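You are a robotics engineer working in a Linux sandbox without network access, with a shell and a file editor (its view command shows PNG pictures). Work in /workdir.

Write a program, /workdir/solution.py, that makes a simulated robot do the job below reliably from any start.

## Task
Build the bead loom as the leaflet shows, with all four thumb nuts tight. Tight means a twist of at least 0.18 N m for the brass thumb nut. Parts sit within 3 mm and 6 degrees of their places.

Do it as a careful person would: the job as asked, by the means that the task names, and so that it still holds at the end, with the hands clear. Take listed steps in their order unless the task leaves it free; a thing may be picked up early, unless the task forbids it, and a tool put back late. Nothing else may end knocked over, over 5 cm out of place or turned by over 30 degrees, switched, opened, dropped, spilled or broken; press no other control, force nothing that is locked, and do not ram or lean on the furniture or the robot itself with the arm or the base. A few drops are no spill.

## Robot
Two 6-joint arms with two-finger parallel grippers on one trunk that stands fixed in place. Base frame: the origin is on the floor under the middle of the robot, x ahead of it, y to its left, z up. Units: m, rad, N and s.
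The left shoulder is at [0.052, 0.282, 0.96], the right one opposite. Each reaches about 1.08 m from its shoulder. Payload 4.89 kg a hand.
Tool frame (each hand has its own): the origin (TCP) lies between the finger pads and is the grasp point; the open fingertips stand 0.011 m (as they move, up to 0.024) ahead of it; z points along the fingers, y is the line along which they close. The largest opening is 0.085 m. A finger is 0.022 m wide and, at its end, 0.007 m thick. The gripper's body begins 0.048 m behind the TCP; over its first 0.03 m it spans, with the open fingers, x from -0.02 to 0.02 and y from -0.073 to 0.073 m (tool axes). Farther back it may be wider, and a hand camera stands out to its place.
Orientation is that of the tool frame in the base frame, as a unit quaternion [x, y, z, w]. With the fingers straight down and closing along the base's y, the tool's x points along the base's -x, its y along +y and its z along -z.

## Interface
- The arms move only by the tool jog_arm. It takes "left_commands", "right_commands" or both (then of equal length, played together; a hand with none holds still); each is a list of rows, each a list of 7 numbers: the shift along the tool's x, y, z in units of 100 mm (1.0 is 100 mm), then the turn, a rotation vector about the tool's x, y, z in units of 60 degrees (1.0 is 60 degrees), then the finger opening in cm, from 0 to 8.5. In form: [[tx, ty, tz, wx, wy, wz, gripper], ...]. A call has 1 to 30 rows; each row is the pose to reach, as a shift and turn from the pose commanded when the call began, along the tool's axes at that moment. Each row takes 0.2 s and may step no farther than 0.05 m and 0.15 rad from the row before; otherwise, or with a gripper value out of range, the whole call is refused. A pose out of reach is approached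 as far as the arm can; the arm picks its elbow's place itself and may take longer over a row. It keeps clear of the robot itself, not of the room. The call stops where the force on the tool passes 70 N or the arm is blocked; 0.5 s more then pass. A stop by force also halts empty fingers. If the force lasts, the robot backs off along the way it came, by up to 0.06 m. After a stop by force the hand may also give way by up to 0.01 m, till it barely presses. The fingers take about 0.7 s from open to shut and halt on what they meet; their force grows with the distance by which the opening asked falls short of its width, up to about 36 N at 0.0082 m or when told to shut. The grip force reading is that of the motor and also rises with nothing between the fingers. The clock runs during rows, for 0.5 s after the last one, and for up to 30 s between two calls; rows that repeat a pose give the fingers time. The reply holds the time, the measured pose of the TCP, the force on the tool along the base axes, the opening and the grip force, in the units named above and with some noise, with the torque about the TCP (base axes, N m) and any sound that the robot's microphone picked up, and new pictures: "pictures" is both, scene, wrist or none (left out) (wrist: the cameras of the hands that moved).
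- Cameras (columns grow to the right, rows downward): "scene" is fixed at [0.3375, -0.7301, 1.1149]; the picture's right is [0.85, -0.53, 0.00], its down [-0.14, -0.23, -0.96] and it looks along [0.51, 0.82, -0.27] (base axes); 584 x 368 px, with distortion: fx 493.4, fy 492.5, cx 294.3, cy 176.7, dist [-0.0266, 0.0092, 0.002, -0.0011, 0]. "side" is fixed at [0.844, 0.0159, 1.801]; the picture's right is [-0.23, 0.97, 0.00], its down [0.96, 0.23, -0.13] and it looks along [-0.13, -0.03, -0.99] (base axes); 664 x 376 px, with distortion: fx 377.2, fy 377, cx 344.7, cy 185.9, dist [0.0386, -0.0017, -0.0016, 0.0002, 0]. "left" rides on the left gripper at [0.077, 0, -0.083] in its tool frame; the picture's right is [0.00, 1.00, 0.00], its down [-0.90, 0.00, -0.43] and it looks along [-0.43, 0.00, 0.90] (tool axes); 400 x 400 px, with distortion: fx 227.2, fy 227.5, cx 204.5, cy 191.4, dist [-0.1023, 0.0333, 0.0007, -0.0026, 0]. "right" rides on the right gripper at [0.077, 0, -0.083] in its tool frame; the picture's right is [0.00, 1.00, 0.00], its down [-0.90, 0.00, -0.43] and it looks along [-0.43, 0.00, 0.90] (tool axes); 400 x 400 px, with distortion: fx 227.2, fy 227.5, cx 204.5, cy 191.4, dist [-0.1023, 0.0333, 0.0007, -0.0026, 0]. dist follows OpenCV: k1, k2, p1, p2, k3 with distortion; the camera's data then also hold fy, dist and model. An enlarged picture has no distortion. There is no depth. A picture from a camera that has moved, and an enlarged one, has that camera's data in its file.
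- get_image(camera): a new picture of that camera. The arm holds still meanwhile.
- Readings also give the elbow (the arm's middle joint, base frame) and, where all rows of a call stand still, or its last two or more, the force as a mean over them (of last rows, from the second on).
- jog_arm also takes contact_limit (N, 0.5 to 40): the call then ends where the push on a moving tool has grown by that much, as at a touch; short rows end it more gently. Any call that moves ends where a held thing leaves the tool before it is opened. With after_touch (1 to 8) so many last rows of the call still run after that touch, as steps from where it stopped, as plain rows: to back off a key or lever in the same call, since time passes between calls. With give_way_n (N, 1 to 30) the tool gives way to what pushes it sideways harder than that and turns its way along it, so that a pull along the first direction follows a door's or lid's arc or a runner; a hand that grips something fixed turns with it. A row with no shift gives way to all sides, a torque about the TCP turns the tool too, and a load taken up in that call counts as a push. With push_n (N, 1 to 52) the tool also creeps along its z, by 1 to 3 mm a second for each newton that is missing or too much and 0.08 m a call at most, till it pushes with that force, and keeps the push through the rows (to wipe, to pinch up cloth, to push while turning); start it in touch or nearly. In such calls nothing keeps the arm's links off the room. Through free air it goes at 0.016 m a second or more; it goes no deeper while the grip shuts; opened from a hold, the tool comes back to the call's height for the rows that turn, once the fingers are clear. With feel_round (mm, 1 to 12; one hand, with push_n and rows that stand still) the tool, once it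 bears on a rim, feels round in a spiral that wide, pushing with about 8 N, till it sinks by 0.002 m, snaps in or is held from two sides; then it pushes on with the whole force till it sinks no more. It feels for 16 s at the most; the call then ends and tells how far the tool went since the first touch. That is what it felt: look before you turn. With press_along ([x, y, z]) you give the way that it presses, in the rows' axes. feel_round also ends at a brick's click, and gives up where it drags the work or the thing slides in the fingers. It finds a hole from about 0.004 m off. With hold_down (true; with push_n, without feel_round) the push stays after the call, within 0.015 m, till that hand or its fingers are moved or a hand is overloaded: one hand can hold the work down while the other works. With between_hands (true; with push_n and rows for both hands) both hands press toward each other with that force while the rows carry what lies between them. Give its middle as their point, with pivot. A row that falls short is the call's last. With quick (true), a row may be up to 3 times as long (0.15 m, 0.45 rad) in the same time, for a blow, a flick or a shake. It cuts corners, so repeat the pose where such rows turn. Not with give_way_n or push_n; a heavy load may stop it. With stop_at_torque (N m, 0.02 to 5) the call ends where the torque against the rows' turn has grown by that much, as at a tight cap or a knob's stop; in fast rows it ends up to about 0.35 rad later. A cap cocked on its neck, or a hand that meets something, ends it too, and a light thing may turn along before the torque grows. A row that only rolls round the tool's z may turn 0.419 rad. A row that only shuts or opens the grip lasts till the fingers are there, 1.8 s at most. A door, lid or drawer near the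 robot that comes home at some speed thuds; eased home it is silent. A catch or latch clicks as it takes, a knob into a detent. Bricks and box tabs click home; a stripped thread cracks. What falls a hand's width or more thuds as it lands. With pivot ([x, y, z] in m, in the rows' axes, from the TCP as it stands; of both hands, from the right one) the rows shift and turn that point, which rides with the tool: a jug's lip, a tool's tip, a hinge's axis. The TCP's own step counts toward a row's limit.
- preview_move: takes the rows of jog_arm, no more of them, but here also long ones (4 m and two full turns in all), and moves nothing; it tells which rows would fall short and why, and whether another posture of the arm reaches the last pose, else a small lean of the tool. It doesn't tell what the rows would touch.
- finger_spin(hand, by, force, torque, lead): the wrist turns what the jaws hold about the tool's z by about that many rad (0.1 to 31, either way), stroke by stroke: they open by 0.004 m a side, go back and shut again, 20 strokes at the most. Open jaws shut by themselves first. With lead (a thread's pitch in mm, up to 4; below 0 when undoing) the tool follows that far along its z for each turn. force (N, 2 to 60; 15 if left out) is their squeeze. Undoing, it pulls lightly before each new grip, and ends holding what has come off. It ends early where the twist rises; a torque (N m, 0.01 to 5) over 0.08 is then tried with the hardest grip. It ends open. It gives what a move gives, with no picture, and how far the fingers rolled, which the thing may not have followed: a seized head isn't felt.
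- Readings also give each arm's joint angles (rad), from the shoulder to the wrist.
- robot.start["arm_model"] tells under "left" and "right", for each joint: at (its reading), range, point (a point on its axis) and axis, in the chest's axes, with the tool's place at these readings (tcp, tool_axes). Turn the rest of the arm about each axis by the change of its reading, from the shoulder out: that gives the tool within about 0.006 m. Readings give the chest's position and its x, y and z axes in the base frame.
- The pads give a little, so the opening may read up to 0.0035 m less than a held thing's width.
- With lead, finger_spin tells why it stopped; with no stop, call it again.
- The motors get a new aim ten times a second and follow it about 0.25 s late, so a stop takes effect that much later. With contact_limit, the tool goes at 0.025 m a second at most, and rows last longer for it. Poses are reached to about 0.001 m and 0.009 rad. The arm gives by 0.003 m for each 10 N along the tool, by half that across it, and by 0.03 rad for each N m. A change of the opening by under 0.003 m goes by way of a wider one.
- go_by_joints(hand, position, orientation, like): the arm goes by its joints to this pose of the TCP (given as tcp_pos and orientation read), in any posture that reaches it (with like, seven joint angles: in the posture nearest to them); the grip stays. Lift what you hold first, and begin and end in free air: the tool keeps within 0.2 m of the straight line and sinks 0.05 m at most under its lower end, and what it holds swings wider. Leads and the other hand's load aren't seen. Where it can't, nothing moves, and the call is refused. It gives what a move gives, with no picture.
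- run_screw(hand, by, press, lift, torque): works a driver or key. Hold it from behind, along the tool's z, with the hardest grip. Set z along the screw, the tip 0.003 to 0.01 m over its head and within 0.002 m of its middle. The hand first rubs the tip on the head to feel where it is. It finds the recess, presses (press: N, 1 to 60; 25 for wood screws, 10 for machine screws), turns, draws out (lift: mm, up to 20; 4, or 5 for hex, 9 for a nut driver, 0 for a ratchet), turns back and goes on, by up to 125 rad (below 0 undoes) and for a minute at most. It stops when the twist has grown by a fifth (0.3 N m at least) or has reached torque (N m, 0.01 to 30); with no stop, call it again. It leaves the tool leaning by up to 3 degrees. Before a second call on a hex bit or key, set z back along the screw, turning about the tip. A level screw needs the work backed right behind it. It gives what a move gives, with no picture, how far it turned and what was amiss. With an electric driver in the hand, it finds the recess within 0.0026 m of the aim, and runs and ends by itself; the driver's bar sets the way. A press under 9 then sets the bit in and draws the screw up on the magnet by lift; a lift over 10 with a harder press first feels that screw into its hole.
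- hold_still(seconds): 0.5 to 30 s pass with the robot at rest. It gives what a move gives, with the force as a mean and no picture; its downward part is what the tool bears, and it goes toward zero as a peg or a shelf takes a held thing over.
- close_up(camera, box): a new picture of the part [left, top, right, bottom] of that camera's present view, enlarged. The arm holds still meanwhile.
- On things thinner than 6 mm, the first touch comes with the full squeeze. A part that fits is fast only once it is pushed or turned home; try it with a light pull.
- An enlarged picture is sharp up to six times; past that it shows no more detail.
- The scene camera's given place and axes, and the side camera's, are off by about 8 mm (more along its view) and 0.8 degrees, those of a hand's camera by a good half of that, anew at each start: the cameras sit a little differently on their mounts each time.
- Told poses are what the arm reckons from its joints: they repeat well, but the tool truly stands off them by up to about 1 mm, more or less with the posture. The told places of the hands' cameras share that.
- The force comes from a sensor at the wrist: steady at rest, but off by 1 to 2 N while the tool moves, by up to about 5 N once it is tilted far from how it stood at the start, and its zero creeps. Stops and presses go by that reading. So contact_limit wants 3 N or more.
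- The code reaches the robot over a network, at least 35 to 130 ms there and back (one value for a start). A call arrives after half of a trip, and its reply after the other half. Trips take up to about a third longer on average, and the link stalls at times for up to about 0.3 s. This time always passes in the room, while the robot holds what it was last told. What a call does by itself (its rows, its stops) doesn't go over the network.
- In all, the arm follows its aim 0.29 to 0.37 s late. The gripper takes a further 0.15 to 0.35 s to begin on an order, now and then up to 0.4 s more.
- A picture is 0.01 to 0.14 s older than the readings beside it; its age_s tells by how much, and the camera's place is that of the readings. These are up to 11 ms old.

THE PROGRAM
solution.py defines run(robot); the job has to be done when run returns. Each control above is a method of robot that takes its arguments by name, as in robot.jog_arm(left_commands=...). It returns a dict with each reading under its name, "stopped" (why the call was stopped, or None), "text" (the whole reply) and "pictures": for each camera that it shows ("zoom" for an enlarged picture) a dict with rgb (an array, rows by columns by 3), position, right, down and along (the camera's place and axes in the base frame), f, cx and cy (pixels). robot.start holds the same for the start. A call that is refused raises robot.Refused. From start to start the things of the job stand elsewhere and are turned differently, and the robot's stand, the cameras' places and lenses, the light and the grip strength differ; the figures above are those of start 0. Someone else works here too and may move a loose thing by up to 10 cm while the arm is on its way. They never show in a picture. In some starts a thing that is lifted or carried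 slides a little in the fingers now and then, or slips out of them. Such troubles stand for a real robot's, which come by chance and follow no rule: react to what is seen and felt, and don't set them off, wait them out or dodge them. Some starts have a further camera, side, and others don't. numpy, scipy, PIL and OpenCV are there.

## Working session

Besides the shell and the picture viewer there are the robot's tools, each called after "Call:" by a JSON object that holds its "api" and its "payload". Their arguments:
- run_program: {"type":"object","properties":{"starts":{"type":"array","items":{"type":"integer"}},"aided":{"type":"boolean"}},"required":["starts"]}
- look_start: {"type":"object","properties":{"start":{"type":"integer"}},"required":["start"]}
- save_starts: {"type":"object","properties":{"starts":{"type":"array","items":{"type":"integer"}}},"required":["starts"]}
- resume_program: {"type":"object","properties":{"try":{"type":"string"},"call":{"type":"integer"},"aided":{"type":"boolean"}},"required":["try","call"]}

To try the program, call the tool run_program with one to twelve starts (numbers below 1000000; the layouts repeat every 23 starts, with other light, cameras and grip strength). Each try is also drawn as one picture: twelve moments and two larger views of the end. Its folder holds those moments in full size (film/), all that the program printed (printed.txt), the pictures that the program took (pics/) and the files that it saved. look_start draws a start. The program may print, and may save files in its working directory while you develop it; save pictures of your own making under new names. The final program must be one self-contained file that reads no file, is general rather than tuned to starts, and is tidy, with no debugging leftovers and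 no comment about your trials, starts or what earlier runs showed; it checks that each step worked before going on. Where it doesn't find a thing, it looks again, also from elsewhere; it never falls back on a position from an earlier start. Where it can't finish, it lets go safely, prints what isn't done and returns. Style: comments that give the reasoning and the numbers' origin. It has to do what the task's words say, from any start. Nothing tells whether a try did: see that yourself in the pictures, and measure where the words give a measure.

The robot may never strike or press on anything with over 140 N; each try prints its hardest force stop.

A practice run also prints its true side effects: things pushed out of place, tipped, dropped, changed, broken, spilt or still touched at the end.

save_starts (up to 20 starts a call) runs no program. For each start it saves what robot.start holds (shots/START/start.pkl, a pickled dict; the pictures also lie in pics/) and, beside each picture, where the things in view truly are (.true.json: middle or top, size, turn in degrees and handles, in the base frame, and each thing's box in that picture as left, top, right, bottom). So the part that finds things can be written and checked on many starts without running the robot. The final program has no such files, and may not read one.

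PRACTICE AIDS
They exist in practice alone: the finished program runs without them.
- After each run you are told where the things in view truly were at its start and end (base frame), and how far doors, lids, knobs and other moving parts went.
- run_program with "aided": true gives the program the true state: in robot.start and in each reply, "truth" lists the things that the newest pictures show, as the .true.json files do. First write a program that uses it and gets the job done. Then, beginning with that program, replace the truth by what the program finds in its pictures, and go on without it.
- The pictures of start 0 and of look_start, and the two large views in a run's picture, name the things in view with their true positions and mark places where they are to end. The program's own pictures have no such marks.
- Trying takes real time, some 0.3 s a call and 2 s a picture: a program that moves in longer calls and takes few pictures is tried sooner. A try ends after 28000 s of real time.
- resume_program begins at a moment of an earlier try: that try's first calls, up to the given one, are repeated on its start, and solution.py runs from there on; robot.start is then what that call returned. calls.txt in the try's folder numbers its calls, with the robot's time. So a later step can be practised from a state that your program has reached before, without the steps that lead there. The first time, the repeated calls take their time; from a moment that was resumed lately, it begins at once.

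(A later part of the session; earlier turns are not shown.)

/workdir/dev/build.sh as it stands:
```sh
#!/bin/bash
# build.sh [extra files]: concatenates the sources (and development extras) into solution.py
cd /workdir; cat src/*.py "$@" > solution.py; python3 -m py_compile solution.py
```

```bash
cd /workdir; cat src/f_arm.py src/g_plan.py; cat dev/x_dev.py
```

```text
# ---------------------------------------------------------------- arms
DOWN = pose(axes=np.diag([-1.0, 1.0, -1.0]))  # fingers down, the hand camera toward the robot
OPEN = 85 * MM
ROLL_LIMIT = 2.95  # the last joint ends at 3.05 rad
TURN_STEP, ROLL_STEP = 0.14, 0.41  # a row may turn by 0.15 rad, or by 0.419 rad if it only rolls


class Trouble(Exception):
    """A step did not go as planned; the job looks again and makes a new attempt."""


def yaw_and_lean(tool):
    """Split a tool pose into a yaw about the vertical and a lean of the fingers that turns along with it."""
    lean = turn_between(-Z, tool[:3, 2])
    yaw = heading(-lean.T @ tool[:3, 0])
    return yaw, turn(-yaw * Z) @ turn_vector(lean)


class Arm:
    """One arm. Rows count from the commanded pose, which the robot never tells, so `aim` keeps track of it."""

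    def __init__(self, robot, readings, name):
        self.robot, self.readings, self.name = robot, readings, name
        model = robot.start["arm_model"][name]
        points, axes = np.array(model["point"]), np.array(model["axis"])
        hinge, wrist = axes[1], axes[5] * ((points[6] - points[5]) @ axes[5])
        self.shoulder = np.array(robot.start["chest position"]) + points[0]
        self.span = sum(np.linalg.norm(np.cross(points[b] - points[a], hinge)) for a, b in ((1, 3), (3, 4)))
        self.offset = (points[5] - points[0]) @ hinge
        self.wrist_link = np.linalg.norm(wrist)
        self.tool_length = np.linalg.norm(model["tcp"] - points[5] - wrist)
        self.home = pose(self.shoulder + (0.4, 0, 0.05)) @ DOWN  # folded up, clear of the other arm's reach
        self.aim, self.opening = self.tool, OPEN
        self.camera = Camera()
        self.first_view = View(robot.start["pictures"][name], self.camera, [self.hand])
        self.mount = inverse(self.tool) @ self.first_view.told
        self.pads = self.first_view, Thing(make_pads(self.width), self.tool)
        find_pads(*self.pads)

    @property
    def tool(self):
        return pose(self.read("tcp_pos"), Rotation.from_quat(self.read("orientation")).as_matrix())

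    @property
    def width(self):
        return float(self.read("grip_width"))

    @property
    def hand(self):
        return Thing(make_hand(round(self.width / MM)), self.tool)

    def read(self, key):
        return np.array(self.readings[f"{self.name}_{key}"])

    def call(self, control, **arguments):
        try:
            reply = control(**arguments)
        except self.robot.Refused as refusal:
            raise Trouble(f"the robot refused a call ({refusal})") from None
        self.readings.update(reply)
        return reply

    def posture(self, tool):
        """Spare reach, roll of the last joint and nearness to the wrist's singularity at a tool pose."""
        fingers = tool[:3, 2]
        wrist = tool[:3, 3] - self.tool_length * fingers - self.shoulder
        bearing = heading(wrist) - np.arcsin(np.clip(self.offset / np.hypot(*wrist[:2]), -1, 1))
        hinge = np.array([-np.sin(bearing), np.cos(bearing), 0])
        link = unit(np.cross(fingers, hinge))
        stretch = np.linalg.norm(np.cross(wrist - self.wrist_link * link, hinge))
        roll = np.arctan2(np.cross(link, tool[:3, 0]) @ fingers, -link @ tool[:3, 0])
        return min(self.span - stretch, stretch - 0.25), roll, abs(fingers @ hinge)

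    def spare(self, *tools):
        """The least spare reach over some tool poses; below 0 where a joint does not allow one."""
        postures = [self.posture(tool) for tool in tools]
        return min(reach if abs(roll) < ROLL_LIMIT and sideways < 0.9 else -1 for reach, roll, sideways in postures)

    def rolled(self, tool, roll):
        """The tool pose turned about its fingers until the last joint stands at this angle."""
        return tool @ spin(Z, self.posture(tool)[1] - roll)

    def route(self, start, goal, step):
        """Poses along a straight line, gently started and ended, rolling the way that the joint allows."""
        (yaw, lean), (end_yaw, end_lean) = yaw_and_lean(start), yaw_and_lean(goal)
        way = goal[:3, 3] - start[:3, 3]
        nearest = (end_yaw - yaw + np.pi) % (2 * np.pi) - np.pi
        options = []
        for sweep in (nearest, nearest - np.copysign(2 * np.pi, nearest)):
            rows = max(np.linalg.norm(way) / step, (abs(sweep) + np.linalg.norm(end_lean - lean)) / TURN_STEP)
            count = int(np.ceil(1.25 * rows + 1e-6))
            t = np.arange(1, count + 1) / count
            poses = [pose(start[:3, 3] + s * way, turn((yaw + s * sweep) * Z) @ turn(lean + s * (end_lean - lean)))
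                     @ DOWN for s in t - 0.25 * np.sin(2 * np.pi * t) / (2 * np.pi)]
            rolls = np.unwrap([self.posture(p)[1] for p in (start, *poses)])
            options.append((max(np.abs(rolls).max(), ROLL_LIMIT + 0.08), poses))
        return min(options, key=lambda option: option[0])[1]

    def play(self, poses, opening=None, **options):
        """Go through tool poses, 30 to a call. Returns why the arm stopped early, or None."""
        self.opening = self.opening if opening is None else opening
        for first in range(0, len(poses), 30):
            start, rows, rotation = self.aim, [], np.zeros(3)
            for target in poses[first:first + 30]:
                step = inverse(start) @ target
                short = turn_vector(step)  # past half a turn, the long way round is the one that follows on
                rotation = min(short, short - 2 * np.pi * unit(short), key=lambda v: np.linalg.norm(v - rotation))
                rows.append(np.r_[step[:3, 3] / 0.1, rotation / (np.pi / 3), self.opening * 100].tolist())
            stopped = self.call(self.robot.jog_arm, **{f"{self.name}_commands": rows}, **options)["stopped"]
            self.aim = poses[first + len(rows) - 1]
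            if "push_n" in options or (stopped and "contact_limit" in options):
                # The aim stays on the line of the rows or of the push, as far along as the tool got.
                way = Z if "push_n" in options else unit((self.aim - start)[:3, 3])
                self.aim = pose(way * ((self.tool - self.aim)[:3, 3] @ way)) @ self.aim
            elif stopped:
                self.aim = self.tool
            if stopped:
                return stopped
        return None

    def move(self, *goals, opening=None, step=0.045):
        """Go through poses in free air, pausing at each so that no corner is cut."""
        poses, start = [], self.aim
        for goal in goals:
            if not np.allclose(goal, start, atol=1e-5):
                poses += [*self.route(start, goal, step), goal]
            start = goal
        if stopped := self.play(poses, opening):
            raise Trouble(f"the {self.name} arm was stopped ({stopped})")
        error = inverse(self.aim) @ self.tool
        if np.linalg.norm(error[:3, 3]) > 8 * MM:
            self.aim = self.tool
            raise Trouble(f"the {self.name} arm did not arrive")
        if poses:  # the joints land up to 1 mm off, at random; a running mean of the readings keeps the aim true
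            self.aim = self.aim @ pose(0.2 * error[:3, 3], turn(0.2 * turn_vector(error)))

    def grip(self, opening):
        """Open or shut the fingers where the hand stands. Returns the width that they reach."""
        self.play([self.aim], opening)
        return self.width

    def feel(self, goal, step, limit=4):
        """Creep straight toward a pose until the tool touches something. Returns the distance that is left.

        The arm stops 0.3 s late and gives 0.3 mm a newton, so each mm of `step` adds 5 N to the touch.
        """
        way = (goal - self.aim)[:3, 3]
        count = min(int(np.linalg.norm(way) / step) + 1, 30)
        self.play([pose(-way * k / count) @ goal for k in reversed(range(count))], contact_limit=limit)
        return float((goal - self.aim)[:3, 3] @ unit(way))

    def look(self, target=None, radius=0.0, others=()):
        """A picture from the hand's camera; given a point, an enlarged one of what lies within a radius of it."""
        if target is None:
            picture = self.call(self.robot.get_image, camera=self.name)["pictures"][self.name]
        else:
            view = copy.copy(self.first_view)
            view.told = self.tool @ self.mount
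            half = min(radius * view.focal[0] / np.linalg.norm(target - view.eye), view.size.min() / 2 - 1)
            middle = np.clip(view.project(target), half, view.size - half)
            box = [round(value) for value in (*(middle - half), *(middle + half))]
            picture = self.call(self.robot.close_up, camera=self.name, box=box)["pictures"]["zoom"]
        view = View(picture, self.camera, [self.hand, *others])
        view.told = self.tool @ self.mount  # the picture's own pose strays from the tool's by 3 mm as the wrist rolls
        return view

    def viewpoint(self, target, distance, yaw, slant):
        """The tool pose in reach that comes nearest to seeing a point from this distance, yaw and slant."""
        options = itertools.product((0, 0.15, 0.3, 0.45, 0.6), (0, 0.3, -0.3, 0.6, -0.6, 0.9, -0.9), (1, 0.85, 1.2))
        for more, aside, scale in sorted(options, key=lambda o: o[0] + 0.4 * abs(o[1]) + abs(o[2] - 1)):
            sight = spin(Z, yaw + aside) @ spin(Y, -slant - more) @ pose(axes=np.column_stack([Y, X, -Z]))
            tool = pose(target) @ sight @ shift(z=-distance * scale) @ inverse(self.mount)
            if self.spare(tool) > 0.012 and tool[2, 3] > target[2] + 0.135:
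                return tool
        return None


# ---------------------------------------------------------------- planning
# How a part is gripped from above, in mm: its width between the pads, then the choices, the preferred one
# first: the openings, the offsets along its length, and how far the fingertips reach below its middle.
GRASPS = {
    DISH: (56, (75, 67), (0, 15, -15, 28, -28), (6, 3)),
    SIDE: (16, (40, 27), (0, 12, -12, 25, -25), (0, -10)),
    RAIL: (16, (36, 27), (0, 12, -12, 25, -25), (2.5,)),
    ROLLER: (21.6, (40, 32), (0, 8, -8), (7,)),
    COIL: (12.8, (32, 24), (0, 8, -8), (5, 3.5)),
    NUT: (25.6, (42, 35), (0,), (2, -1)),
}
LYING_SIDE = (50, (66, 58), (45, -45, 60, -60), (4, -3.5))  # off its middle, which the other hand needs
RELEASE = 10 * MM  # how much the fingers open to let go
TRAVEL = 97 * MM  # above the felt: 8 mm over a nut on the finished loom
NO_PLAN = (np.inf, None)

# A cost, the tool's pose on the part, the part's width there, and the opening to approach with.
Grip = namedtuple("Grip", "cost frame width opening")
# An arm's tool poses for taking a part and for setting it down.
Transfer = namedtuple("Transfer", "arm part grip pick drop")


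def by_cost(options):
    return sorted(options, key=lambda option: option[0])


@lru_cache(maxsize=None)
def grips(shape, lying=False):
    """The ways to hold a part, the best first. A lean about the closing axis gains reach or room."""
    found = []
    for lean in (0,) if lying else (0, 0.15, -0.15, 0.3, -0.3, 0.45, -0.45, 0.65, -0.65):
        if shape is BASE:  # by a stud, with the pads facing the middle, so that they bear its weight squarely
            width, openings = 6, (30,)
            spots = [(0, shift(x * MM, y * MM, 38 * MM) @ spin(Z, heading((x, y)) + np.pi / 2 + flip))
                     for (x, y), flip in itertools.product(STUDS, (0, np.pi))]
        else:
            width, openings, offsets, depths = LYING_SIDE if lying else GRASPS[shape]
            turns = [spin(X, -np.pi / 2) @ flip for flip in likenesses(shape)] if lying else [np.eye(4)]
            # A corner of the 22 mm wide fingers dips as they lean; it stays 1.5 mm above the part's underside.
            deepest = -shape.low[2] / MM - 1.5 - 11 * abs(np.sin(lean))
            depths = dict.fromkeys(min(depth, deepest) for depth in depths)
            spots = [(0.01 * abs(offset) + 0.4 * rank, turned @ shift(offset * MM, 0, -depth * MM))
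                     for turned in turns for offset in offsets for rank, depth in enumerate(depths)]
        for (cost, spot), (rank, opening) in itertools.product(spots, enumerate(openings)):
            frame = spot @ spin(Y, lean) @ DOWN @ shift(z=-fingertip(width * MM))
            found.append(Grip(cost + 0.3 * rank + 1.5 * abs(lean), frame, width * MM, opening * MM))
    return by_cost(found)


@lru_cache(maxsize=None)
def likenesses(shape):
    """The turns that leave a part looking the same."""
    count = {NUT: 24, BASE: 1}.get(shape, 2)
    rolls = (0, 0.25, -0.25) if shape in (ROLLER, COIL) else (0,)
    return [spin(Z, 2 * np.pi * k / count) @ spin(X, roll) for k in range(count) for roll in rolls]


def motion(shape, old, new):
    """The motion that takes a part from one pose to another, without a turn about an axis that it is round about."""
    axis = {NUT: 2, ROLLER: 0, COIL: 0}.get(shape)
    if axis is None:
        return new @ inverse(old)
    before, after = old[:3, axis], new[:3, axis]
    return pose(new[:3, 3], turn_between(before, after * np.sign(before @ after))) @ pose(-old[:3, 3])


def tilt(frame):
    return angle_between(frame[:3, 2], Z)


class Site:
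    """What is known of the work place, and the plans that follow from it."""

    def __init__(self, bench, arms):
        self.bench, self.arms = bench, arms
        self.base, self.filled, self.loose = None, (), []
        self.tried = []  # the grips used since the last step that went well

    @property
    def loom(self):
        return Thing(make_loom(self.filled), self.base.frame)

    def slot(self, index):
        return self.base.frame @ PLACES[index].frame

    def unfill(self, index):
        self.filled = tuple(other for other in self.filled if other != index)

    def things(self, without=None):
        """All that is in the way, but for one part."""
        loom = [] if without is self.base else [self.loom]
        return [*self.bench.fixed, *loom, *(part for part in self.loose if part is not without)]

    def raised(self, tool, shape=None, grip=None):
        """The tool pose raised, where needed, until the fingertips and a held part are at travel height."""
        lowest = apply(tool, fingertip(0) * Z)[2]
        if shape is not None:
            lowest = min(lowest, apply(tool @ inverse(grip.frame), shape.corners)[:, 2].min())
        return shift(z=max(0, self.bench.frame[2, 3] + TRAVEL - lowest)) @ tool

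    def grips(self, shape, lying=False):
        """The ways to hold a part, with those that resemble a failed one put back, so that attempts differ."""
        def doubt(grip):
            return sum(0.4 * (grip.opening == other.opening) + 0.4 * (gap(grip.frame, other.frame)[0] < 5 * MM)
                       for other in self.tried if other.width == grip.width)

        return by_cost(grip._replace(cost=grip.cost + doubt(grip)) for grip in grips(shape, lying))

    def best_tool(self, arm, part, frame, grip, opening, bound=np.inf):
        """Cost and pose of the best way for an arm to have this grip on a part that stands at `frame`."""
        shape, options = part.shape, []
        for likeness in likenesses(shape):
            tool = frame @ likeness @ grip.frame
            lean = angle_between(tool[:3, 2], -Z)
            spare = arm.spare(tool, self.raised(tool, *(() if shape is BASE else (shape, grip))))
            if spare > 2 * MM and lean < 0.8:
                options.append((2 * lean ** 2 + max(0, 0.6 - spare / 0.02) + 0.1 * abs(arm.posture(tool)[1]), tool))
        best, others = (bound, None), self.things(without=part)
        for cost, tool in by_cost(options):
            if cost >= best[0]:
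                break
            shut, opened = (Thing(make_hand(round(width / MM)), tool) for width in (grip.width, opening))
            # Shut fingers reach lower, and may come nearer: that touch is from above, where it is felt in time.
            if shut.room(others, 2 * MM) > 1.4 * MM:
                room = opened.room([*others, Thing(shape, tool @ inverse(grip.frame))], 4 * MM)
                cost += 1 - room / (4 * MM)
                if room > 1.4 * MM and cost < best[0]:
                    best = (cost, tool)
        return best if best[1] is not None else NO_PLAN

    def plan(self, part, goal, bound=np.inf, upright=False):
        """Cost and details of the best transfer of a part to a goal, if there is one that costs less than `bound`."""
        best = (bound, None)
        for grip, arm in itertools.product(self.grips(part.shape), self.arms):
            left = best[0] - grip.cost
            if left <= 0:
                break
            if upright and angle_between(grip.frame[:3, 2], -Z) > 0.01:
                continue
            cost, pick = self.best_tool(arm, part, part.frame, grip, grip.opening, left)
            if pick is not None:
                more, drop = self.best_tool(arm, part, goal, grip, grip.width + RELEASE, left - cost)
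                if drop is not None:
                    best = (grip.cost + cost + more, Transfer(arm, part, grip, pick, drop))
        return best if best[1] is not None else NO_PLAN

    def plan_fitting(self, part, index, bound=np.inf):
        """A nut is screwed on by rolling the tool, so it must lie flat and be held along its axis."""
        if tilt(part.frame) > (0.1 if part.shape is NUT else 0.6):
            return NO_PLAN
        return self.plan(part, self.slot(index), bound, upright=part.shape is NUT)

    def free_spots(self, part, near, reserved=()):
        """Level places on the felt or on the table beside it with room for the fingers round a part, nearest first."""
        shape, bench = part.shape, self.bench
        others = [thing for thing in (*self.things(without=part), *reserved) if thing not in (bench.board, bench.table)]
        others += [Thing(make_margin(other.shape), other.frame) for other in self.loose if other is not part]
        crowd = cKDTree(np.concatenate([apply(thing.frame, thing.shape.skin)[:, :2] for thing in others]))
        # The fingers need 22 mm at the middle of its long sides, or all round a nut; 10 mm do elsewhere.
        probes = np.unique(shape.skin * [1, 1, 0], axis=0)
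        needed = np.where(np.abs(probes[:, 0]) < 25 * MM, 22 * MM, 10 * MM)
        cells = itertools.product(np.arange(-0.14, 0.11, 0.01), np.arange(-0.5, 0.51, 0.02), (0, np.pi / 2))
        frames = [bench.frame @ shift(x, y) @ spin(Z, yaw) for x, y, yaw in cells if yaw == 0 or shape is not NUT]
        for frame in sorted(frames, key=lambda frame: np.linalg.norm(frame[:3, 3] - near)):
            outline = apply(frame, shape.corners + 8 * MM * np.sign(shape.corners))
            ground = bench.ground(np.vstack([outline, apply(frame, make_margin(shape).corners)]))
            if (ground[:len(outline)] == ground.max()).all() and bench.on_table(outline).all():
                if (crowd.query(apply(frame, probes)[:, :2], distance_upper_bound=0.03)[0] > needed).all():
                    yield at_height(frame, ground[0] - shape.low[2])

    def can_take(self, part):
        return any(self.best_tool(arm, part, part.frame, grip, grip.opening)[1] is not None
                   for grip, arm in itertools.product(grips(part.shape), self.arms))

    def plan_parking(self, part, index=None, reserved=()):
        """A transfer to a free spot; with `index`, to one from which the part can then go into that place."""
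        for spot in self.free_spots(part, part.position, reserved) if self.can_take(part) else ():
            if index is not None:
                actual, part.frame = part.frame, spot
                onward = self.plan_fitting(part, index, bound=3)[1]
                part.frame = actual
                if onward is None:
                    continue
            if transfer := self.plan(part, spot, bound=4)[1]:
                return transfer
        return None

    def plan_drop(self, held, goals):
        """The tool pose that sets down a held part at the first of the goals that its arm and grip allow."""
        for goal in goals:
            drop = self.best_tool(held.arm, held.part, goal, held.grip, held.grip.width + RELEASE)[1]
            if drop is not None:
                return drop
        return None

    def plan_hand_over(self, part):
        """For a side that lies flat: the giver's transfer to a pose in the air, and the taker's from there.

        No single hand can stand it up: the one that spans its height has a finger under it when it is upright.
        So it is rolled by 45 degrees, and the two hands meet on it, each leaning toward its own shoulder.
        """
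        best, upright = NO_PLAN, grips(SIDE)[0]
        meetings = [(apply(self.bench.frame, (-0.1, y, 0.14)), aside, flip) for y in np.arange(-0.3, 0.31, 0.1)
                    for aside in (0, 0.35, -0.35) for flip in likenesses(SIDE)]
        for (giver, taker), first in itertools.product((self.arms, self.arms[::-1]), self.grips(SIDE, lying=True)):
            cost, pick = self.best_tool(giver, part, part.frame, first, first.opening)
            for point, aside, flip in meetings if first.cost + cost < best[0] else ():
                # The taker grips 20 mm to the other side of the middle, which leaves 25 mm between the hands.
                second = upright._replace(frame=shift(-20 * MM * np.sign(first.frame[0, 3])) @ flip @ upright.frame)
                toward = turn(aside * Z) @ unit(np.cross(Z, point)) * np.sign(taker.shoulder[1])
                top, face = unit(Z + toward), unit(Z - toward)
                meeting = pose(point, np.column_stack([np.cross(face, top), face, top]))
                give, take = meeting @ first.frame, meeting @ second.frame
                blind = take[:3, 0] @ (give - take)[:3, 3] > 0  # the giver's hand is before the taker's camera
                total = (first.cost + cost + abs(point[1]) + 0.5 * abs(aside) + 0.3 * blind
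                         + 0.2 * (abs(giver.posture(give)[1]) + abs(taker.posture(take)[1])))
                if total < best[0] and min(giver.spare(give), taker.spare(take)) > 0.01:
                    best = (total, (Transfer(giver, part, first, pick, give), Transfer(taker, part, second, take, None)))
        return best[1]

    def sweep(self, goal):
        """The room that the base takes on its way to a goal."""
        start, yaw = self.base.frame, turn_vector(goal @ inverse(self.base.frame))[2]
        return [Thing(BASE, pose((1 - t) * start[:3, 3] + t * goal[:3, 3], turn(t * yaw * Z) @ start[:3, :3]))
                for t in (1, 0.5, 0.1)]

    def blockers(self, goal):
        sweep = self.sweep(goal)
        return [part for part in self.loose if part.room(sweep) < 10 * MM]

    def best_stand(self):
        """Where the base should stand, so that for each part one arm reaches both it and the far studs from above.

        The studs take a side with the TCP 143 mm over the felt; the racks leave room from y = -22 to 34 mm.
        """
        def shortfall(arm, point):
            return max(0, 0.6 - arm.posture(pose(point) @ DOWN)[0] / 0.01)

        def strain(frame):
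            rows = [apply(frame, (0, y * MM, 0.143)) for y in (-40, 40)]
            at_loom = np.array([max(shortfall(arm, row) for row in rows) for arm in self.arms])
            return 0.5 * (at_parts + at_loom).min(axis=1).sum()

        at_parts = np.array([[shortfall(arm, part.position + 0.12 * Z) for arm in self.arms] for part in self.loose])
        along = np.sign(self.base.frame[:3, 0] @ self.bench.frame[:3, 1]) * np.pi / 2
        best = (strain(self.base.frame), None)
        for x, y in itertools.product(np.arange(-0.105, 0.07, 0.01), np.arange(-0.022, 0.035, 0.014)):
            goal = self.bench.frame @ shift(x, y) @ spin(Z, along)
            cost = 1 + strain(goal) + 3 * gap(self.base.frame, goal)[0] + 5 * abs(y)
            if cost < best[0]:
                best = min(best, (cost + 0.4 * len(self.blockers(goal)), goal), key=lambda option: option[0])
        return best[1]


# ================= development wrapper (not part of the final program)
import pickle, traceback, time, functools
np.set_printoptions(precision=1, suppress=True, linewidth=200)
_LOG, _DEPTH, _STATE = [], [0], {}
def _log(*a): _LOG.append('  ' * _DEPTH[0] + ' '.join(map(str, a)))
def _pack(r):
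    r = dict(r)
    if r.get('pictures'):
        r['pictures'] = {k: dict(p, rgb=cv2.imencode('.png', np.ascontiguousarray(p['rgb']))[1].tobytes()) for k, p in r['pictures'].items()}
    return r
class _Proxy:
    def __init__(s, robot):
        s._r, s.start, s.Refused, s.calls, s.last = robot, robot.start, robot.Refused, [('start', {}, _pack(robot.start))], dict(robot.start)
    def __getattr__(s, name):
        f = getattr(s._r, name)
        def g(**k):
            try: r = f(**k)
            except s.Refused as e:
                s.calls.append((name, k, str(e))); _log('REFUSED', name, e); raise
            s.calls.append((name, k, _pack(r))); s.last.update(r)
            n = len(s.calls) - 1
            if name == 'jog_arm':
                for h in ('left', 'right'):
                    if h + '_commands' in k:
                        o = {a: b for a, b in k.items() if 'commands' not in a and a != 'press_along'}
                        _log(f"#{n} t={r['t']} {h[0].upper()} {len(k[h + '_commands'])}rows", o or '', np.array(r[h + '_tcp_pos']) * 1000, 'F', np.array(r[h + '_contact_force']),
                             'Tz %.3f' % r[h + '_torque'][2], 'w %.1f' % (r[h + '_grip_width'] * 1000), 'j %.2f' % r[h + '_joint angles'][-1],
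                             ('STOP ' + r['stopped'][:70]) if r['stopped'] else '', *[f'SOUND {v}' for a, v in r.items() if 'sound' in a and v])
            else: _log(f"#{n} t={r.get('t')}", name, k)
            return r
        return g
def _near(name, p):
    T = [t for t in _STATE['robot'].last.get('truth') or [] if name.split()[-1] in t['name'].split()[-1]]
    if not T: return ''
    t = min(T, key=lambda t: np.linalg.norm(np.array(t['centre']) - p))
    c = np.array(t['centre']) - (0.042 * Z if name == 'base' else 0)
    return f"err {(p - c) * 1000} true yaw {t['yaw']} tilt {t['tilt']}"
def _show(v):
    if isinstance(v, Thing):
        return f"{v.shape.name}@{v.position * 1000} yaw {np.degrees(heading(v.frame[:3, 0])):.1f} tilt {np.degrees(tilt(v.frame)):.1f} s={v.support:.2f} " + _near(v.shape.name, v.position)
    if isinstance(v, Transfer): return f"[{v.arm.name} {_show(v.part)} cost {v.grip.cost:.2f} lean {angle_between(v.pick[:3, 2], -Z):.2f}]"
    if isinstance(v, Arm): return v.name
    if isinstance(v, np.ndarray) and v.shape == (4, 4): return f"T{v[:3, 3] * 1000}/{np.degrees(heading(v[:3, 0])):.1f}/{np.degrees(min(tilt(v), np.pi - tilt(v))):.1f}"
    if isinstance(v, (float, np.floating)): return f"{v:.4f}"
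    if isinstance(v, (list, tuple, View)): return '.'
    return str(v)
def _trace(cls, names):
    for name in names.split():
        if not hasattr(cls, name): continue
        def wrap(f, name=name):
            @functools.wraps(f)
            def g(self, *a, **k):
                _log('>', name, *map(_show, a)); n = len(_LOG); _DEPTH[0] += 1; t0 = time.process_time()
                try: r = f(self, *a, **k)
                except Trouble as e:
                    _log('!!', e); raise
                finally: _DEPTH[0] -= 1
                extra = _show(self.site.base) if name == 'refit_loom' else _near(a[1].shape.name, r[:3, 3]) if name == 'sight' else ''
                if r is not None and not isinstance(r, list):
                    if len(_LOG) == n: _LOG[-1] += f' = {_show(r)} {extra}'
                    else: _log('<', name, '=', _show(r), extra)
                if name == 'take_stock':
                    for p in self.site.loose: _log('   ', _show(p))
                return r
            return g
        setattr(cls, name, wrap(getattr(cls, name)))
_trace(Job, 'find_bench survey take_stock refit_loom sits_in fetch take sight see_held set_down relocate stand_up put_aside align wiggle seat insert start_nut resume_nut nut_height screw move_base free_hands check_nuts')
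_trace(Bench, 'refine') if False else None
_run = run
def run(robot):
    _STATE['robot'] = proxy = _Proxy(robot)
    t0 = time.process_time()
    try: _run(proxy)
    except BaseException:
        _log(traceback.format_exc()); print(traceback.format_exc()[-900:])
    finally:
        print('t', proxy.last['t'], 'calls', len(proxy.calls), 'cpu %.0f' % (time.process_time() - t0))
        open(_STATE.get('log', 'log.txt'), 'w').write('\n'.join(_LOG) + '\n')
        if 'log' not in _STATE: pickle.dump(proxy.calls, open('calls.pkl', 'wb'))
```

```bash
cd /workdir; dev/build.sh dev/x_dev.py
```

```text
(no output)
```

Call:
{"api": "run_program", "payload": {"starts": [0,1,4], "aided": true}}

```text
start 0: the program ran to its end; ended at 824 s after 358 calls; force stops 0; side effects: none; picture: runs/018_start0/film.png
truly, at the start (base frame, m): bead loom base middle [0.875, 0.025, 0.792], turned -90.0 degrees; teal bead dish middle [0.698, 0.022, 0.759], turned 77.0 degrees; notched loom side middle [0.81, 0.215, 0.775], turned 0.0 degrees; loom cap rail middle [0.81, -0.165, 0.762], turned 0.0 degrees; warp roller middle [0.885, 0.334, 0.766], turned -90.0 degrees; coil bar middle [0.885, -0.281, 0.766], turned -90.0 degrees; notched loom side middle [0.81, 0.27, 0.775], turned 0.0 degrees; loom cap rail middle [0.81, -0.215, 0.762], turned 0.0 degrees; warp roller middle [0.75, 0.334, 0.766], turned -90.0 degrees; coil bar middle [0.75, -0.281, 0.766], turned -90.0 degrees; brass thumb nut middle [0.769, -0.048, 0.757], turned -61.0 degrees; brass thumb nut middle [0.635, -0.098, 0.749], turned -35.0 degrees; brass thumb nut middle [0.748, -0.11, 0.757], turned 47.0 degrees; brass thumb nut middle [0.63, -0.033, 0.747], turned 70.0 degrees; blue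 bead board middle [0.81, 0.025, 0.753], turned -90.0 degrees
truly, at the end (base frame, m): bead loom base middle [0.804, 0.018, 0.792], turned -89.0 degrees; teal bead dish middle [0.804, 0.018, 0.776], turned 92.0 degrees; notched loom side middle [0.763, 0.018, 0.792], turned -89.0 degrees; loom cap rail middle [0.764, 0.018, 0.821], turned 91.0 degrees; warp roller middle [0.807, -0.094, 0.791], turned -89.0 degrees; coil bar middle [0.802, 0.098, 0.811], turned -89.0 degrees; notched loom side middle [0.844, 0.019, 0.792], turned -89.0 degrees; loom cap rail middle [0.843, 0.019, 0.821], turned 91.0 degrees; warp roller middle [0.802, 0.13, 0.791], turned -89.0 degrees; coil bar middle [0.805, -0.061, 0.811], turned -89.0 degrees; brass thumb nut middle [0.845, -0.031, 0.833], turned 82.0 degrees; brass thumb nut middle [0.762, 0.067, 0.833], turned 131.0 degrees; brass thumb nut middle [0.842, 0.069, 0.833], turned -167.0 degrees; brass thumb nut middle [0.765, -0.033, 0.833], turned -129.0 degrees
The loom is built and all four nuts are tight.
t 823.6 calls 359 cpu 24

start 1: the program ran to its end; ended at 797 s after 335 calls; force stops 0; side effects: none; picture: runs/018_start1/film.png
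truly, at the start (base frame, m): bead loom base middle [0.922, 0.031, 0.792], turned -90.0 degrees; teal bead dish middle [0.776, 0.038, 0.759], turned 28.0 degrees; notched loom side middle [0.857, 0.221, 0.775], turned 0.0 degrees; loom cap rail middle [0.858, -0.159, 0.762], turned 0.0 degrees; warp roller middle [0.932, 0.34, 0.766], turned -90.0 degrees; coil bar middle [0.933, -0.275, 0.766], turned -90.0 degrees; notched loom side middle [0.788, 0.293, 0.775], turned -177.0 degrees; loom cap rail middle [0.858, -0.209, 0.762], turned 0.0 degrees; warp roller middle [0.797, 0.34, 0.766], turned -90.0 degrees; coil bar middle [0.798, -0.275, 0.766], turned -90.0 degrees; brass thumb nut middle [0.746, -0.114, 0.757], turned -69.0 degrees; brass thumb nut middle [0.815, -0.119, 0.757], turned 51.0 degrees; brass thumb nut middle [0.85, -0.315, 0.757], turned -63.0 degrees; brass thumb nut middle [0.699, 0.122, 0.757], turned 2.0 degrees
truly, at the end (base frame, m): bead loom base middle [0.78, 0.05, 0.792], turned -91.0 degrees; teal bead dish middle [0.781, 0.05, 0.776], turned -91.0 degrees; notched loom side middle [0.74, 0.05, 0.792], turned -92.0 degrees; loom cap rail middle [0.74, 0.051, 0.821], turned 89.0 degrees; warp roller middle [0.778, -0.063, 0.791], turned -91.0 degrees; coil bar middle [0.778, -0.031, 0.811], turned -92.0 degrees; notched loom side middle [0.82, 0.048, 0.792], turned 88.0 degrees; loom cap rail middle [0.82, 0.049, 0.821], turned 88.0 degrees; warp roller middle [0.784, 0.161, 0.791], turned -91.0 degrees; coil bar middle [0.783, 0.129, 0.811], turned -92.0 degrees; brass thumb nut middle [0.741, 0.101, 0.833], turned 144.0 degrees; brass thumb nut middle [0.818, -0.001, 0.833], turned 150.0 degrees; brass thumb nut middle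 [0.738, 0.001, 0.833], turned 134.0 degrees; brass thumb nut middle [0.821, 0.099, 0.833], turned 144.0 degrees
The loom is built and all four nuts are tight.
t 796.6 calls 336 cpu 20

start 4: the program ran to its end; ended at 2031 s after 1005 calls; force stops 0; side effects: loom nut on the floor; picture: runs/018_start4/film.png
truly, at the start (base frame, m): bead loom base middle [0.875, 0.125, 0.792], turned -90.0 degrees; teal bead dish middle [0.746, 0.229, 0.759], turned -69.0 degrees; notched loom side middle [0.777, 0.329, 0.775], turned -177.0 degrees; loom cap rail middle [0.81, -0.065, 0.762], turned 0.0 degrees; warp roller middle [0.885, 0.434, 0.766], turned -90.0 degrees; coil bar middle [0.885, -0.181, 0.766], turned -90.0 degrees; notched loom side middle [0.81, 0.37, 0.775], turned 0.0 degrees; loom cap rail middle [0.81, -0.115, 0.762], turned 0.0 degrees; warp roller middle [0.75, 0.434, 0.766], turned -90.0 degrees; coil bar middle [0.75, -0.181, 0.766], turned -90.0 degrees; brass thumb nut middle [0.707, 0.035, 0.757], turned -124.0 degrees; brass thumb nut middle [0.634, -0.101, 0.749], turned 87.0 degrees; brass thumb nut middle [0.853, -0.269, 0.747], turned -142.0 degrees; brass thumb nut middle [0.659, -0.013, 0.757], turned -22.0 degrees; blue bead board middle [0.81, 0.125, 0.753], turned -90.0 degrees
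truly, at the end (base frame, m): bead loom base middle [0.745, 0.105, 0.792], turned -90.0 degrees; teal bead dish middle [0.745, 0.106, 0.776], turned -90.0 degrees; notched loom side middle [0.785, 0.104, 0.792], turned 89.0 degrees; loom cap rail middle [0.705, 0.104, 0.821], turned 90.0 degrees; warp roller middle [0.745, -0.007, 0.791], turned -90.0 degrees; coil bar middle [0.745, 0.025, 0.811], turned -90.0 degrees; notched loom side middle [0.705, 0.105, 0.792], turned -90.0 degrees; loom cap rail middle [0.785, 0.105, 0.821], turned 91.0 degrees; warp roller middle [0.745, 0.217, 0.791], turned -90.0 degrees; coil bar middle [0.746, 0.185, 0.811], turned -90.0 degrees; brass thumb nut middle [0.785, 0.155, 0.833], turned 72.0 degrees; brass thumb nut middle [-0.571, -0.591, 0.013], turned 18.0 degrees; brass thumb nut middle [0.706, 0.054, 0.833], turned -24.0 degrees; brass thumb nut middle [0.786, 0.055, 0.833], turned 127.0 degrees
Trouble: the right arm was stopped (stopped in row 8 (right hand): the held thing left the tool; the commanded pose is now the measured one).
Trouble: the nut is not between the fingers.
Trouble: the left arm was stopped (stopped in row 2 (left hand): the held thing left the tool; the commanded pose is now the measured one).
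Trouble: the nut does not sit on its stud.
Trouble: the left arm was stopped (stopped in row 8 (left hand): the held thing left the tool; the commanded pose is now the measured one).
Trouble: the left arm was stopped (stopped in row 8 (left hand): the held thing left the tool; the commanded pose is now the measured one).
Trouble: neither the base nor the parts were found.
Trouble: neither the base nor the parts were found.
Trouble: neither the base nor the parts were found.
Trouble: neither the base nor the parts were found.
Trouble: neither the base nor the parts were found.
Trouble: neither the base nor the parts were found.
Trouble: neither the base nor the parts were found.
Trouble: neither the base nor the parts were found.
Not done: nut not fitted.
t 2031.1 calls 1006 cpu 257
```

```bash
cd /workdir; grep -n -E "^ *(>|<|!!) *(fetch|start_nut|insert|resume_nut|take_stock|nut_height|relocate|put_aside|move_base|stand_up)|!!|STOP.*held|SOUND" runs/018_start4/log.txt | cut -c1-230 | head -150
```

```text
29:> take_stock .
44:> move_base T[745.2 116.4 750.5]/89.9/0.0
45:  > relocate [left dish@[746.4 228.3 759.5] yaw 111.0 tilt 0.0 s=0.89 err [ 0.4 -0.7  0.5] true yaw -69.0 tilt 0 cost 0.00 lean 0.00]
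46:    > fetch [left dish@[746.4 228.3 759.5] yaw 111.0 tilt 0.0 s=0.89 err [ 0.4 -0.7  0.5] true yaw -69.0 tilt 0 cost 0.00 lean 0.00]
57:    < fetch = True 
67:> move_base T[745.2 116.4 750.5]/89.9/0.0
68:  > relocate [right nut@[707.3  34.5 757.5] yaw 1.5 tilt 0.0 s=0.94 err [ 0.3 -0.5  0.5] true yaw -124.0 tilt 0 cost 0.00 lean 0.00]
69:    > fetch [right nut@[707.3  34.5 757.5] yaw 1.5 tilt 0.0 s=0.94 err [ 0.3 -0.5  0.5] true yaw -124.0 tilt 0 cost 0.00 lean 0.00]
80:    < fetch = True 
90:> move_base T[745.2 102.4 750.5]/89.9/0.0
91:  > relocate [left base@[875.3 124.3 750.5] yaw 90.0 tilt 0.0 s=0.80 err [ 0.3 -0.7  0.5] true yaw -90.0 tilt 0 cost 0.00 lean 0.00]
92:    > fetch [left base@[875.3 124.3 750.5] yaw 90.0 tilt 0.0 s=0.80 err [ 0.3 -0.7  0.5] true yaw -90.0 tilt 0 cost 0.00 lean 0.00]
103:    < fetch = True 
113:> fetch [left dish@[750.4 544.  749.5] yaw -0.1 tilt 0.0 s=0.89 err [-0.6  0.   0.5] true yaw 0.0 tilt 0 cost 0.00 lean 0.00]
123:< fetch = True 
124:> insert [left dish@[749.9 544.2 749.5] yaw -0.1 tilt 0.0 s=0.89 err [ -0.1   0.2 -11.5] true yaw 0.0 tilt 0 cost 0.00 lean 0.00] 0
142:> fetch [left side@[777.3 328.  775.5] yaw 2.6 tilt 0.0 s=0.87 err [ 0.3 -1.   0.5] true yaw -177.0 tilt 0 cost 0.30 lean 0.00]
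152:< fetch = True 
153:> insert [left side@[776.6 328.3 775.5] yaw 2.6 tilt 0.0 s=0.87 err [ -0.4  -0.7 -11.5] true yaw -177.0 tilt 0 cost 0.30 lean 0.00] 1
173:> fetch [left side@[810.3 368.9 775.5] yaw -0.0 tilt 0.0 s=0.81 err [ 0.3 -1.1  0.5] true yaw 0.0 tilt 0 cost 0.00 lean 0.00]
183:< fetch = True 
184:> insert [left side@[810.  369.5 775.5] yaw -0.1 tilt 0.0 s=0.81 err [ -0.   -0.5 -11.5] true yaw 0.0 tilt 0 cost 0.00 lean 0.00] 2
202:> fetch [left roller@[884.4 432.9 766.5] yaw -1.8 tilt 0.0 s=0.72 err [-0.6 -1.1  0.5] true yaw -90.0 tilt 15 cost 0.00 lean 0.00]
212:< fetch = True 
213:> insert [left roller@[885.3 433.6 766.5] yaw -0.1 tilt 0.0 s=0.72 err [  0.3  -0.4 -11.5] true yaw -90.0 tilt 14 cost 0.00 lean 0.00] 3
231:> fetch [left roller@[750.5 433.5 766.5] yaw 0.2 tilt 0.0 s=0.78 err [ 0.5 -0.5  0.5] true yaw -90.0 tilt 15 cost 0.00 lean 0.00]
241:< fetch = True 
242:> insert [left roller@[750.3 433.5 766.5] yaw -0.0 tilt 0.0 s=0.78 err [  0.3  -0.5 -11.5] true yaw -90.0 tilt 16 cost 0.00 lean 0.00] 4
260:> fetch [right coil bar@[ 884.6 -180.8  766.5] yaw 0.3 tilt 0.0 s=0.76 err [-0.4  0.2  0.5] true yaw -90.0 tilt 15 cost 0.00 lean 0.00]
271:< fetch = True 
272:> insert [right coil bar@[ 885.1 -181.3  766.5] yaw -0.0 tilt 0.0 s=0.76 err [  0.1  -0.3 -10.5] true yaw -90.0 tilt 17 cost 0.00 lean 0.00] 5
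288:> fetch [right coil bar@[ 750.4 -181.1  766.5] yaw 0.0 tilt 0.0 s=0.82 err [ 0.4 -0.1  0.5] true yaw -90.0 tilt 15 cost 0.00 lean 0.00]
298:< fetch = True 
299:> insert [right coil bar@[ 750.1 -181.1  766.5] yaw -0.1 tilt 0.0 s=0.82 err [  0.1  -0.1 -10.5] true yaw -90.0 tilt 15 cost 0.00 lean 0.00] 6
337:> fetch [right rail@[ 810.5 -115.5  762.5] yaw -0.1 tilt 0.0 s=0.92 err [ 0.5 -0.5  0.5] true yaw 0.0 tilt 0 cost 0.00 lean 0.00]
347:< fetch = True 
348:> insert [right rail@[ 810.9 -115.1  762.5] yaw -0.0 tilt 0.0 s=0.92 err [  0.9   0.9 -12.5] true yaw 0.0 tilt 0 cost 0.00 lean 0.00] 7
369:> fetch [right rail@[810.5 -65.5 762.5] yaw -0.0 tilt 0.0 s=0.96 err [ 0.5 -0.5  0.5] true yaw 0.0 tilt 0 cost 0.12 lean 0.00]
379:< fetch = True 
380:> insert [right rail@[810.4 -65.2 762.5] yaw 0.0 tilt 0.0 s=0.96 err [  0.4  -0.2 -11.5] true yaw 0.0 tilt 0 cost 0.12 lean 0.00] 8
381:  #201 t=381.8 R 20rows  [810.1 -44.4 872. ] F [-0.3 -0.1  0.3] Tz -0.040 w 0.0 j 0.12 STOP stopped in row 8 (right hand): the held thing left the tool; the comma
382:  !! the right arm was stopped (stopped in row 8 (right hand): the held thing left the tool; the commanded pose is now the measured one)
386:> take_stock .
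415:> fetch [right rail@[810.6 -65.1 762.5] yaw 0.2 tilt 0.0 s=0.90 err [ 0.6 -0.1  0.5] true yaw 0.0 tilt 0 cost 0.55 lean 0.00]
425:< fetch = True 
426:> insert [right rail@[810.4 -65.1 762.5] yaw 0.3 tilt 0.0 s=0.90 err [  0.4  -0.1 -12.5] true yaw 0.0 tilt 0 cost 0.55 lean 0.00] 8
442:> fetch [right nut@[659.1 -13.3 757.5] yaw -7.3 tilt 0.0 s=0.91 err [ 0.1 -0.3  0.5] true yaw -22.0 tilt 0 cost 0.00 lean 0.00]
452:< fetch = True 
453:> start_nut [right nut@[659.2 -12.9 757.5] yaw 3.3 tilt 0.0 s=0.91 err [  0.2   0.1 -11.5] true yaw -22.0 tilt 1 cost 0.00 lean 0.00] 9
483:    > nut_height right 9
490:    < nut_height = -0.0001 
491:> relocate [right nut@[ 710.3 -274.3  747.5] yaw 8.6 tilt 0.0 s=0.92 err [0.3 0.7 0.5] true yaw -155.0 tilt 0 cost 0.00 lean 0.00]
492:  > fetch [right nut@[ 710.3 -274.3  747.5] yaw 8.6 tilt 0.0 s=0.92 err [0.3 0.7 0.5] true yaw -155.0 tilt 0 cost 0.00 lean 0.00]
503:  < fetch = True 
506:    #281 t=569.7 R 19rows {'contact_limit': 4} [ 670.4 -195.6  844.6] F [-0.9  0.9  0.2] Tz -0.010 w 0.0 j -0.12 STOP stopped in row 9 (right hand): the held thing left the tool; the comma
511:> fetch [left nut@[ 670.2 -195.6  757.5] yaw 12.8 tilt 0.0 s=0.92 err [1.2 0.4 0.5] true yaw -111.0 tilt 0 cost 0.00 lean 0.00]
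522:  !! the nut is not between the fingers
524:  > put_aside left
525:    #291 t=587.0 L 9rows  [ 669.6 -196.   791.9] F [-0.5 -0.2 -0.6] Tz -0.010 w 0.0 j 0.08 STOP stopped in row 2 (left hand): the held thing left the tool; the comman
526:    !! the left arm was stopped (stopped in row 2 (left hand): the held thing left the tool; the commanded pose is now the measured one)
527:  !! the left arm was stopped (stopped in row 2 (left hand): the held thing left the tool; the commanded pose is now the measured one)
531:> take_stock .
560:> fetch [left nut@[ 670.2 -195.2  757.5] yaw -1.2 tilt 0.0 s=0.82 err [1.2 0.8 0.5] true yaw -106.0 tilt 0 cost 0.70 lean 0.00]
571:< fetch = True 
572:> start_nut [left nut@[ 669.  -196.   757.5] yaw -3.4 tilt 0.0 s=0.82 err [  0.   -1.  -11.5] true yaw -106.0 tilt 1 cost 0.70 lean 0.00] 10
583:  !! the nut does not sit on its stud
585:  > put_aside left
597:> take_stock .
626:> fetch [left nut@[840.  164.8 757.5] yaw 7.3 tilt 0.0 s=0.83 err [-0.  -0.2  0.5] true yaw -90.0 tilt 0 cost 1.20 lean 0.00]
637:< fetch = True 
638:> start_nut [left nut@[839.8 165.  757.5] yaw 9.3 tilt 0.0 s=0.83 err [ -0.2   0.  -11.5] true yaw -90.0 tilt 1 cost 1.20 lean 0.00] 10
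639:  #364 t=731.2 L 30rows  [836.7 165.1 876.7] F [ 0.1  0.4 -0.4] Tz -0.010 w 0.0 j 0.18 STOP stopped in row 8 (left hand): the held thing left the tool; the comman
640:  !! the left arm was stopped (stopped in row 8 (left hand): the held thing left the tool; the commanded pose is now the measured one)
644:> take_stock .
673:> fetch [left nut@[838.6 165.2 757.5] yaw -15.1 tilt 0.0 s=0.92 err [-0.4  0.2  0.5] true yaw -75.0 tilt 0 cost 1.90 lean 0.00]
684:< fetch = True 
685:> start_nut [left nut@[838.5 165.1 757.5] yaw -7.1 tilt 0.0 s=0.92 err [ -0.5   0.1 -11.5] true yaw -75.0 tilt 1 cost 1.90 lean 0.00] 10
715:    > nut_height left 10
722:    < nut_height = -0.0004 
723:> fetch [right nut@[ 853.2 -269.4  747.5] yaw -8.0 tilt 0.0 s=0.95 err [ 0.2 -0.4  0.5] true yaw -142.0 tilt 0 cost 0.00 lean 0.00]
734:< fetch = True 
735:> start_nut [right nut@[ 852.9 -268.7  747.5] yaw 12.8 tilt 0.0 s=0.95 err [  0.9   0.3 -11.5] true yaw -143.0 tilt 1 cost 0.00 lean 0.00] 11
764:    > nut_height right 11
771:    < nut_height = -0.0002 
772:> relocate [left nut@[ 634.3 -101.5  749.4] yaw -70.3 tilt 19.5 s=0.92 err [ 1.3 -0.5  0.4] true yaw 86.0 tilt 22 cost 0.40 lean 0.34]
773:  > fetch [left nut@[ 634.3 -101.5  749.4] yaw -70.3 tilt 19.5 s=0.92 err [ 1.3 -0.5  0.4] true yaw 86.0 tilt 22 cost 0.40 lean 0.34]
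785:  < fetch = True 
787:    #467 t=1001.1 L 12rows  [ 635.6 -102.6  882.1] F [ 0.5 -0.8 -0.8] Tz 0.030 w 0.0 j 0.38 STOP stopped in row 8 (left hand): the held thing left the tool; the comman
788:    !! the left arm was stopped (stopped in row 8 (left hand): the held thing left the tool; the commanded pose is now the measured one)
789:  !! the left arm was stopped (stopped in row 8 (left hand): the held thing left the tool; the commanded pose is now the measured one)
793:> take_stock .
865:  !! neither the base nor the parts were found
869:> take_stock .
941:  !! neither the base nor the parts were found
945:> take_stock .
1017:  !! neither the base nor the parts were found
1021:> take_stock .
1093:  !! neither the base nor the parts were found
1097:> take_stock .
1169:  !! neither the base nor the parts were found
1173:> take_stock .
1245:  !! neither the base nor the parts were found
1249:> take_stock .
1321:  !! neither the base nor the parts were found
1325:> take_stock .
1397:  !! neither the base nor the parts were found
```

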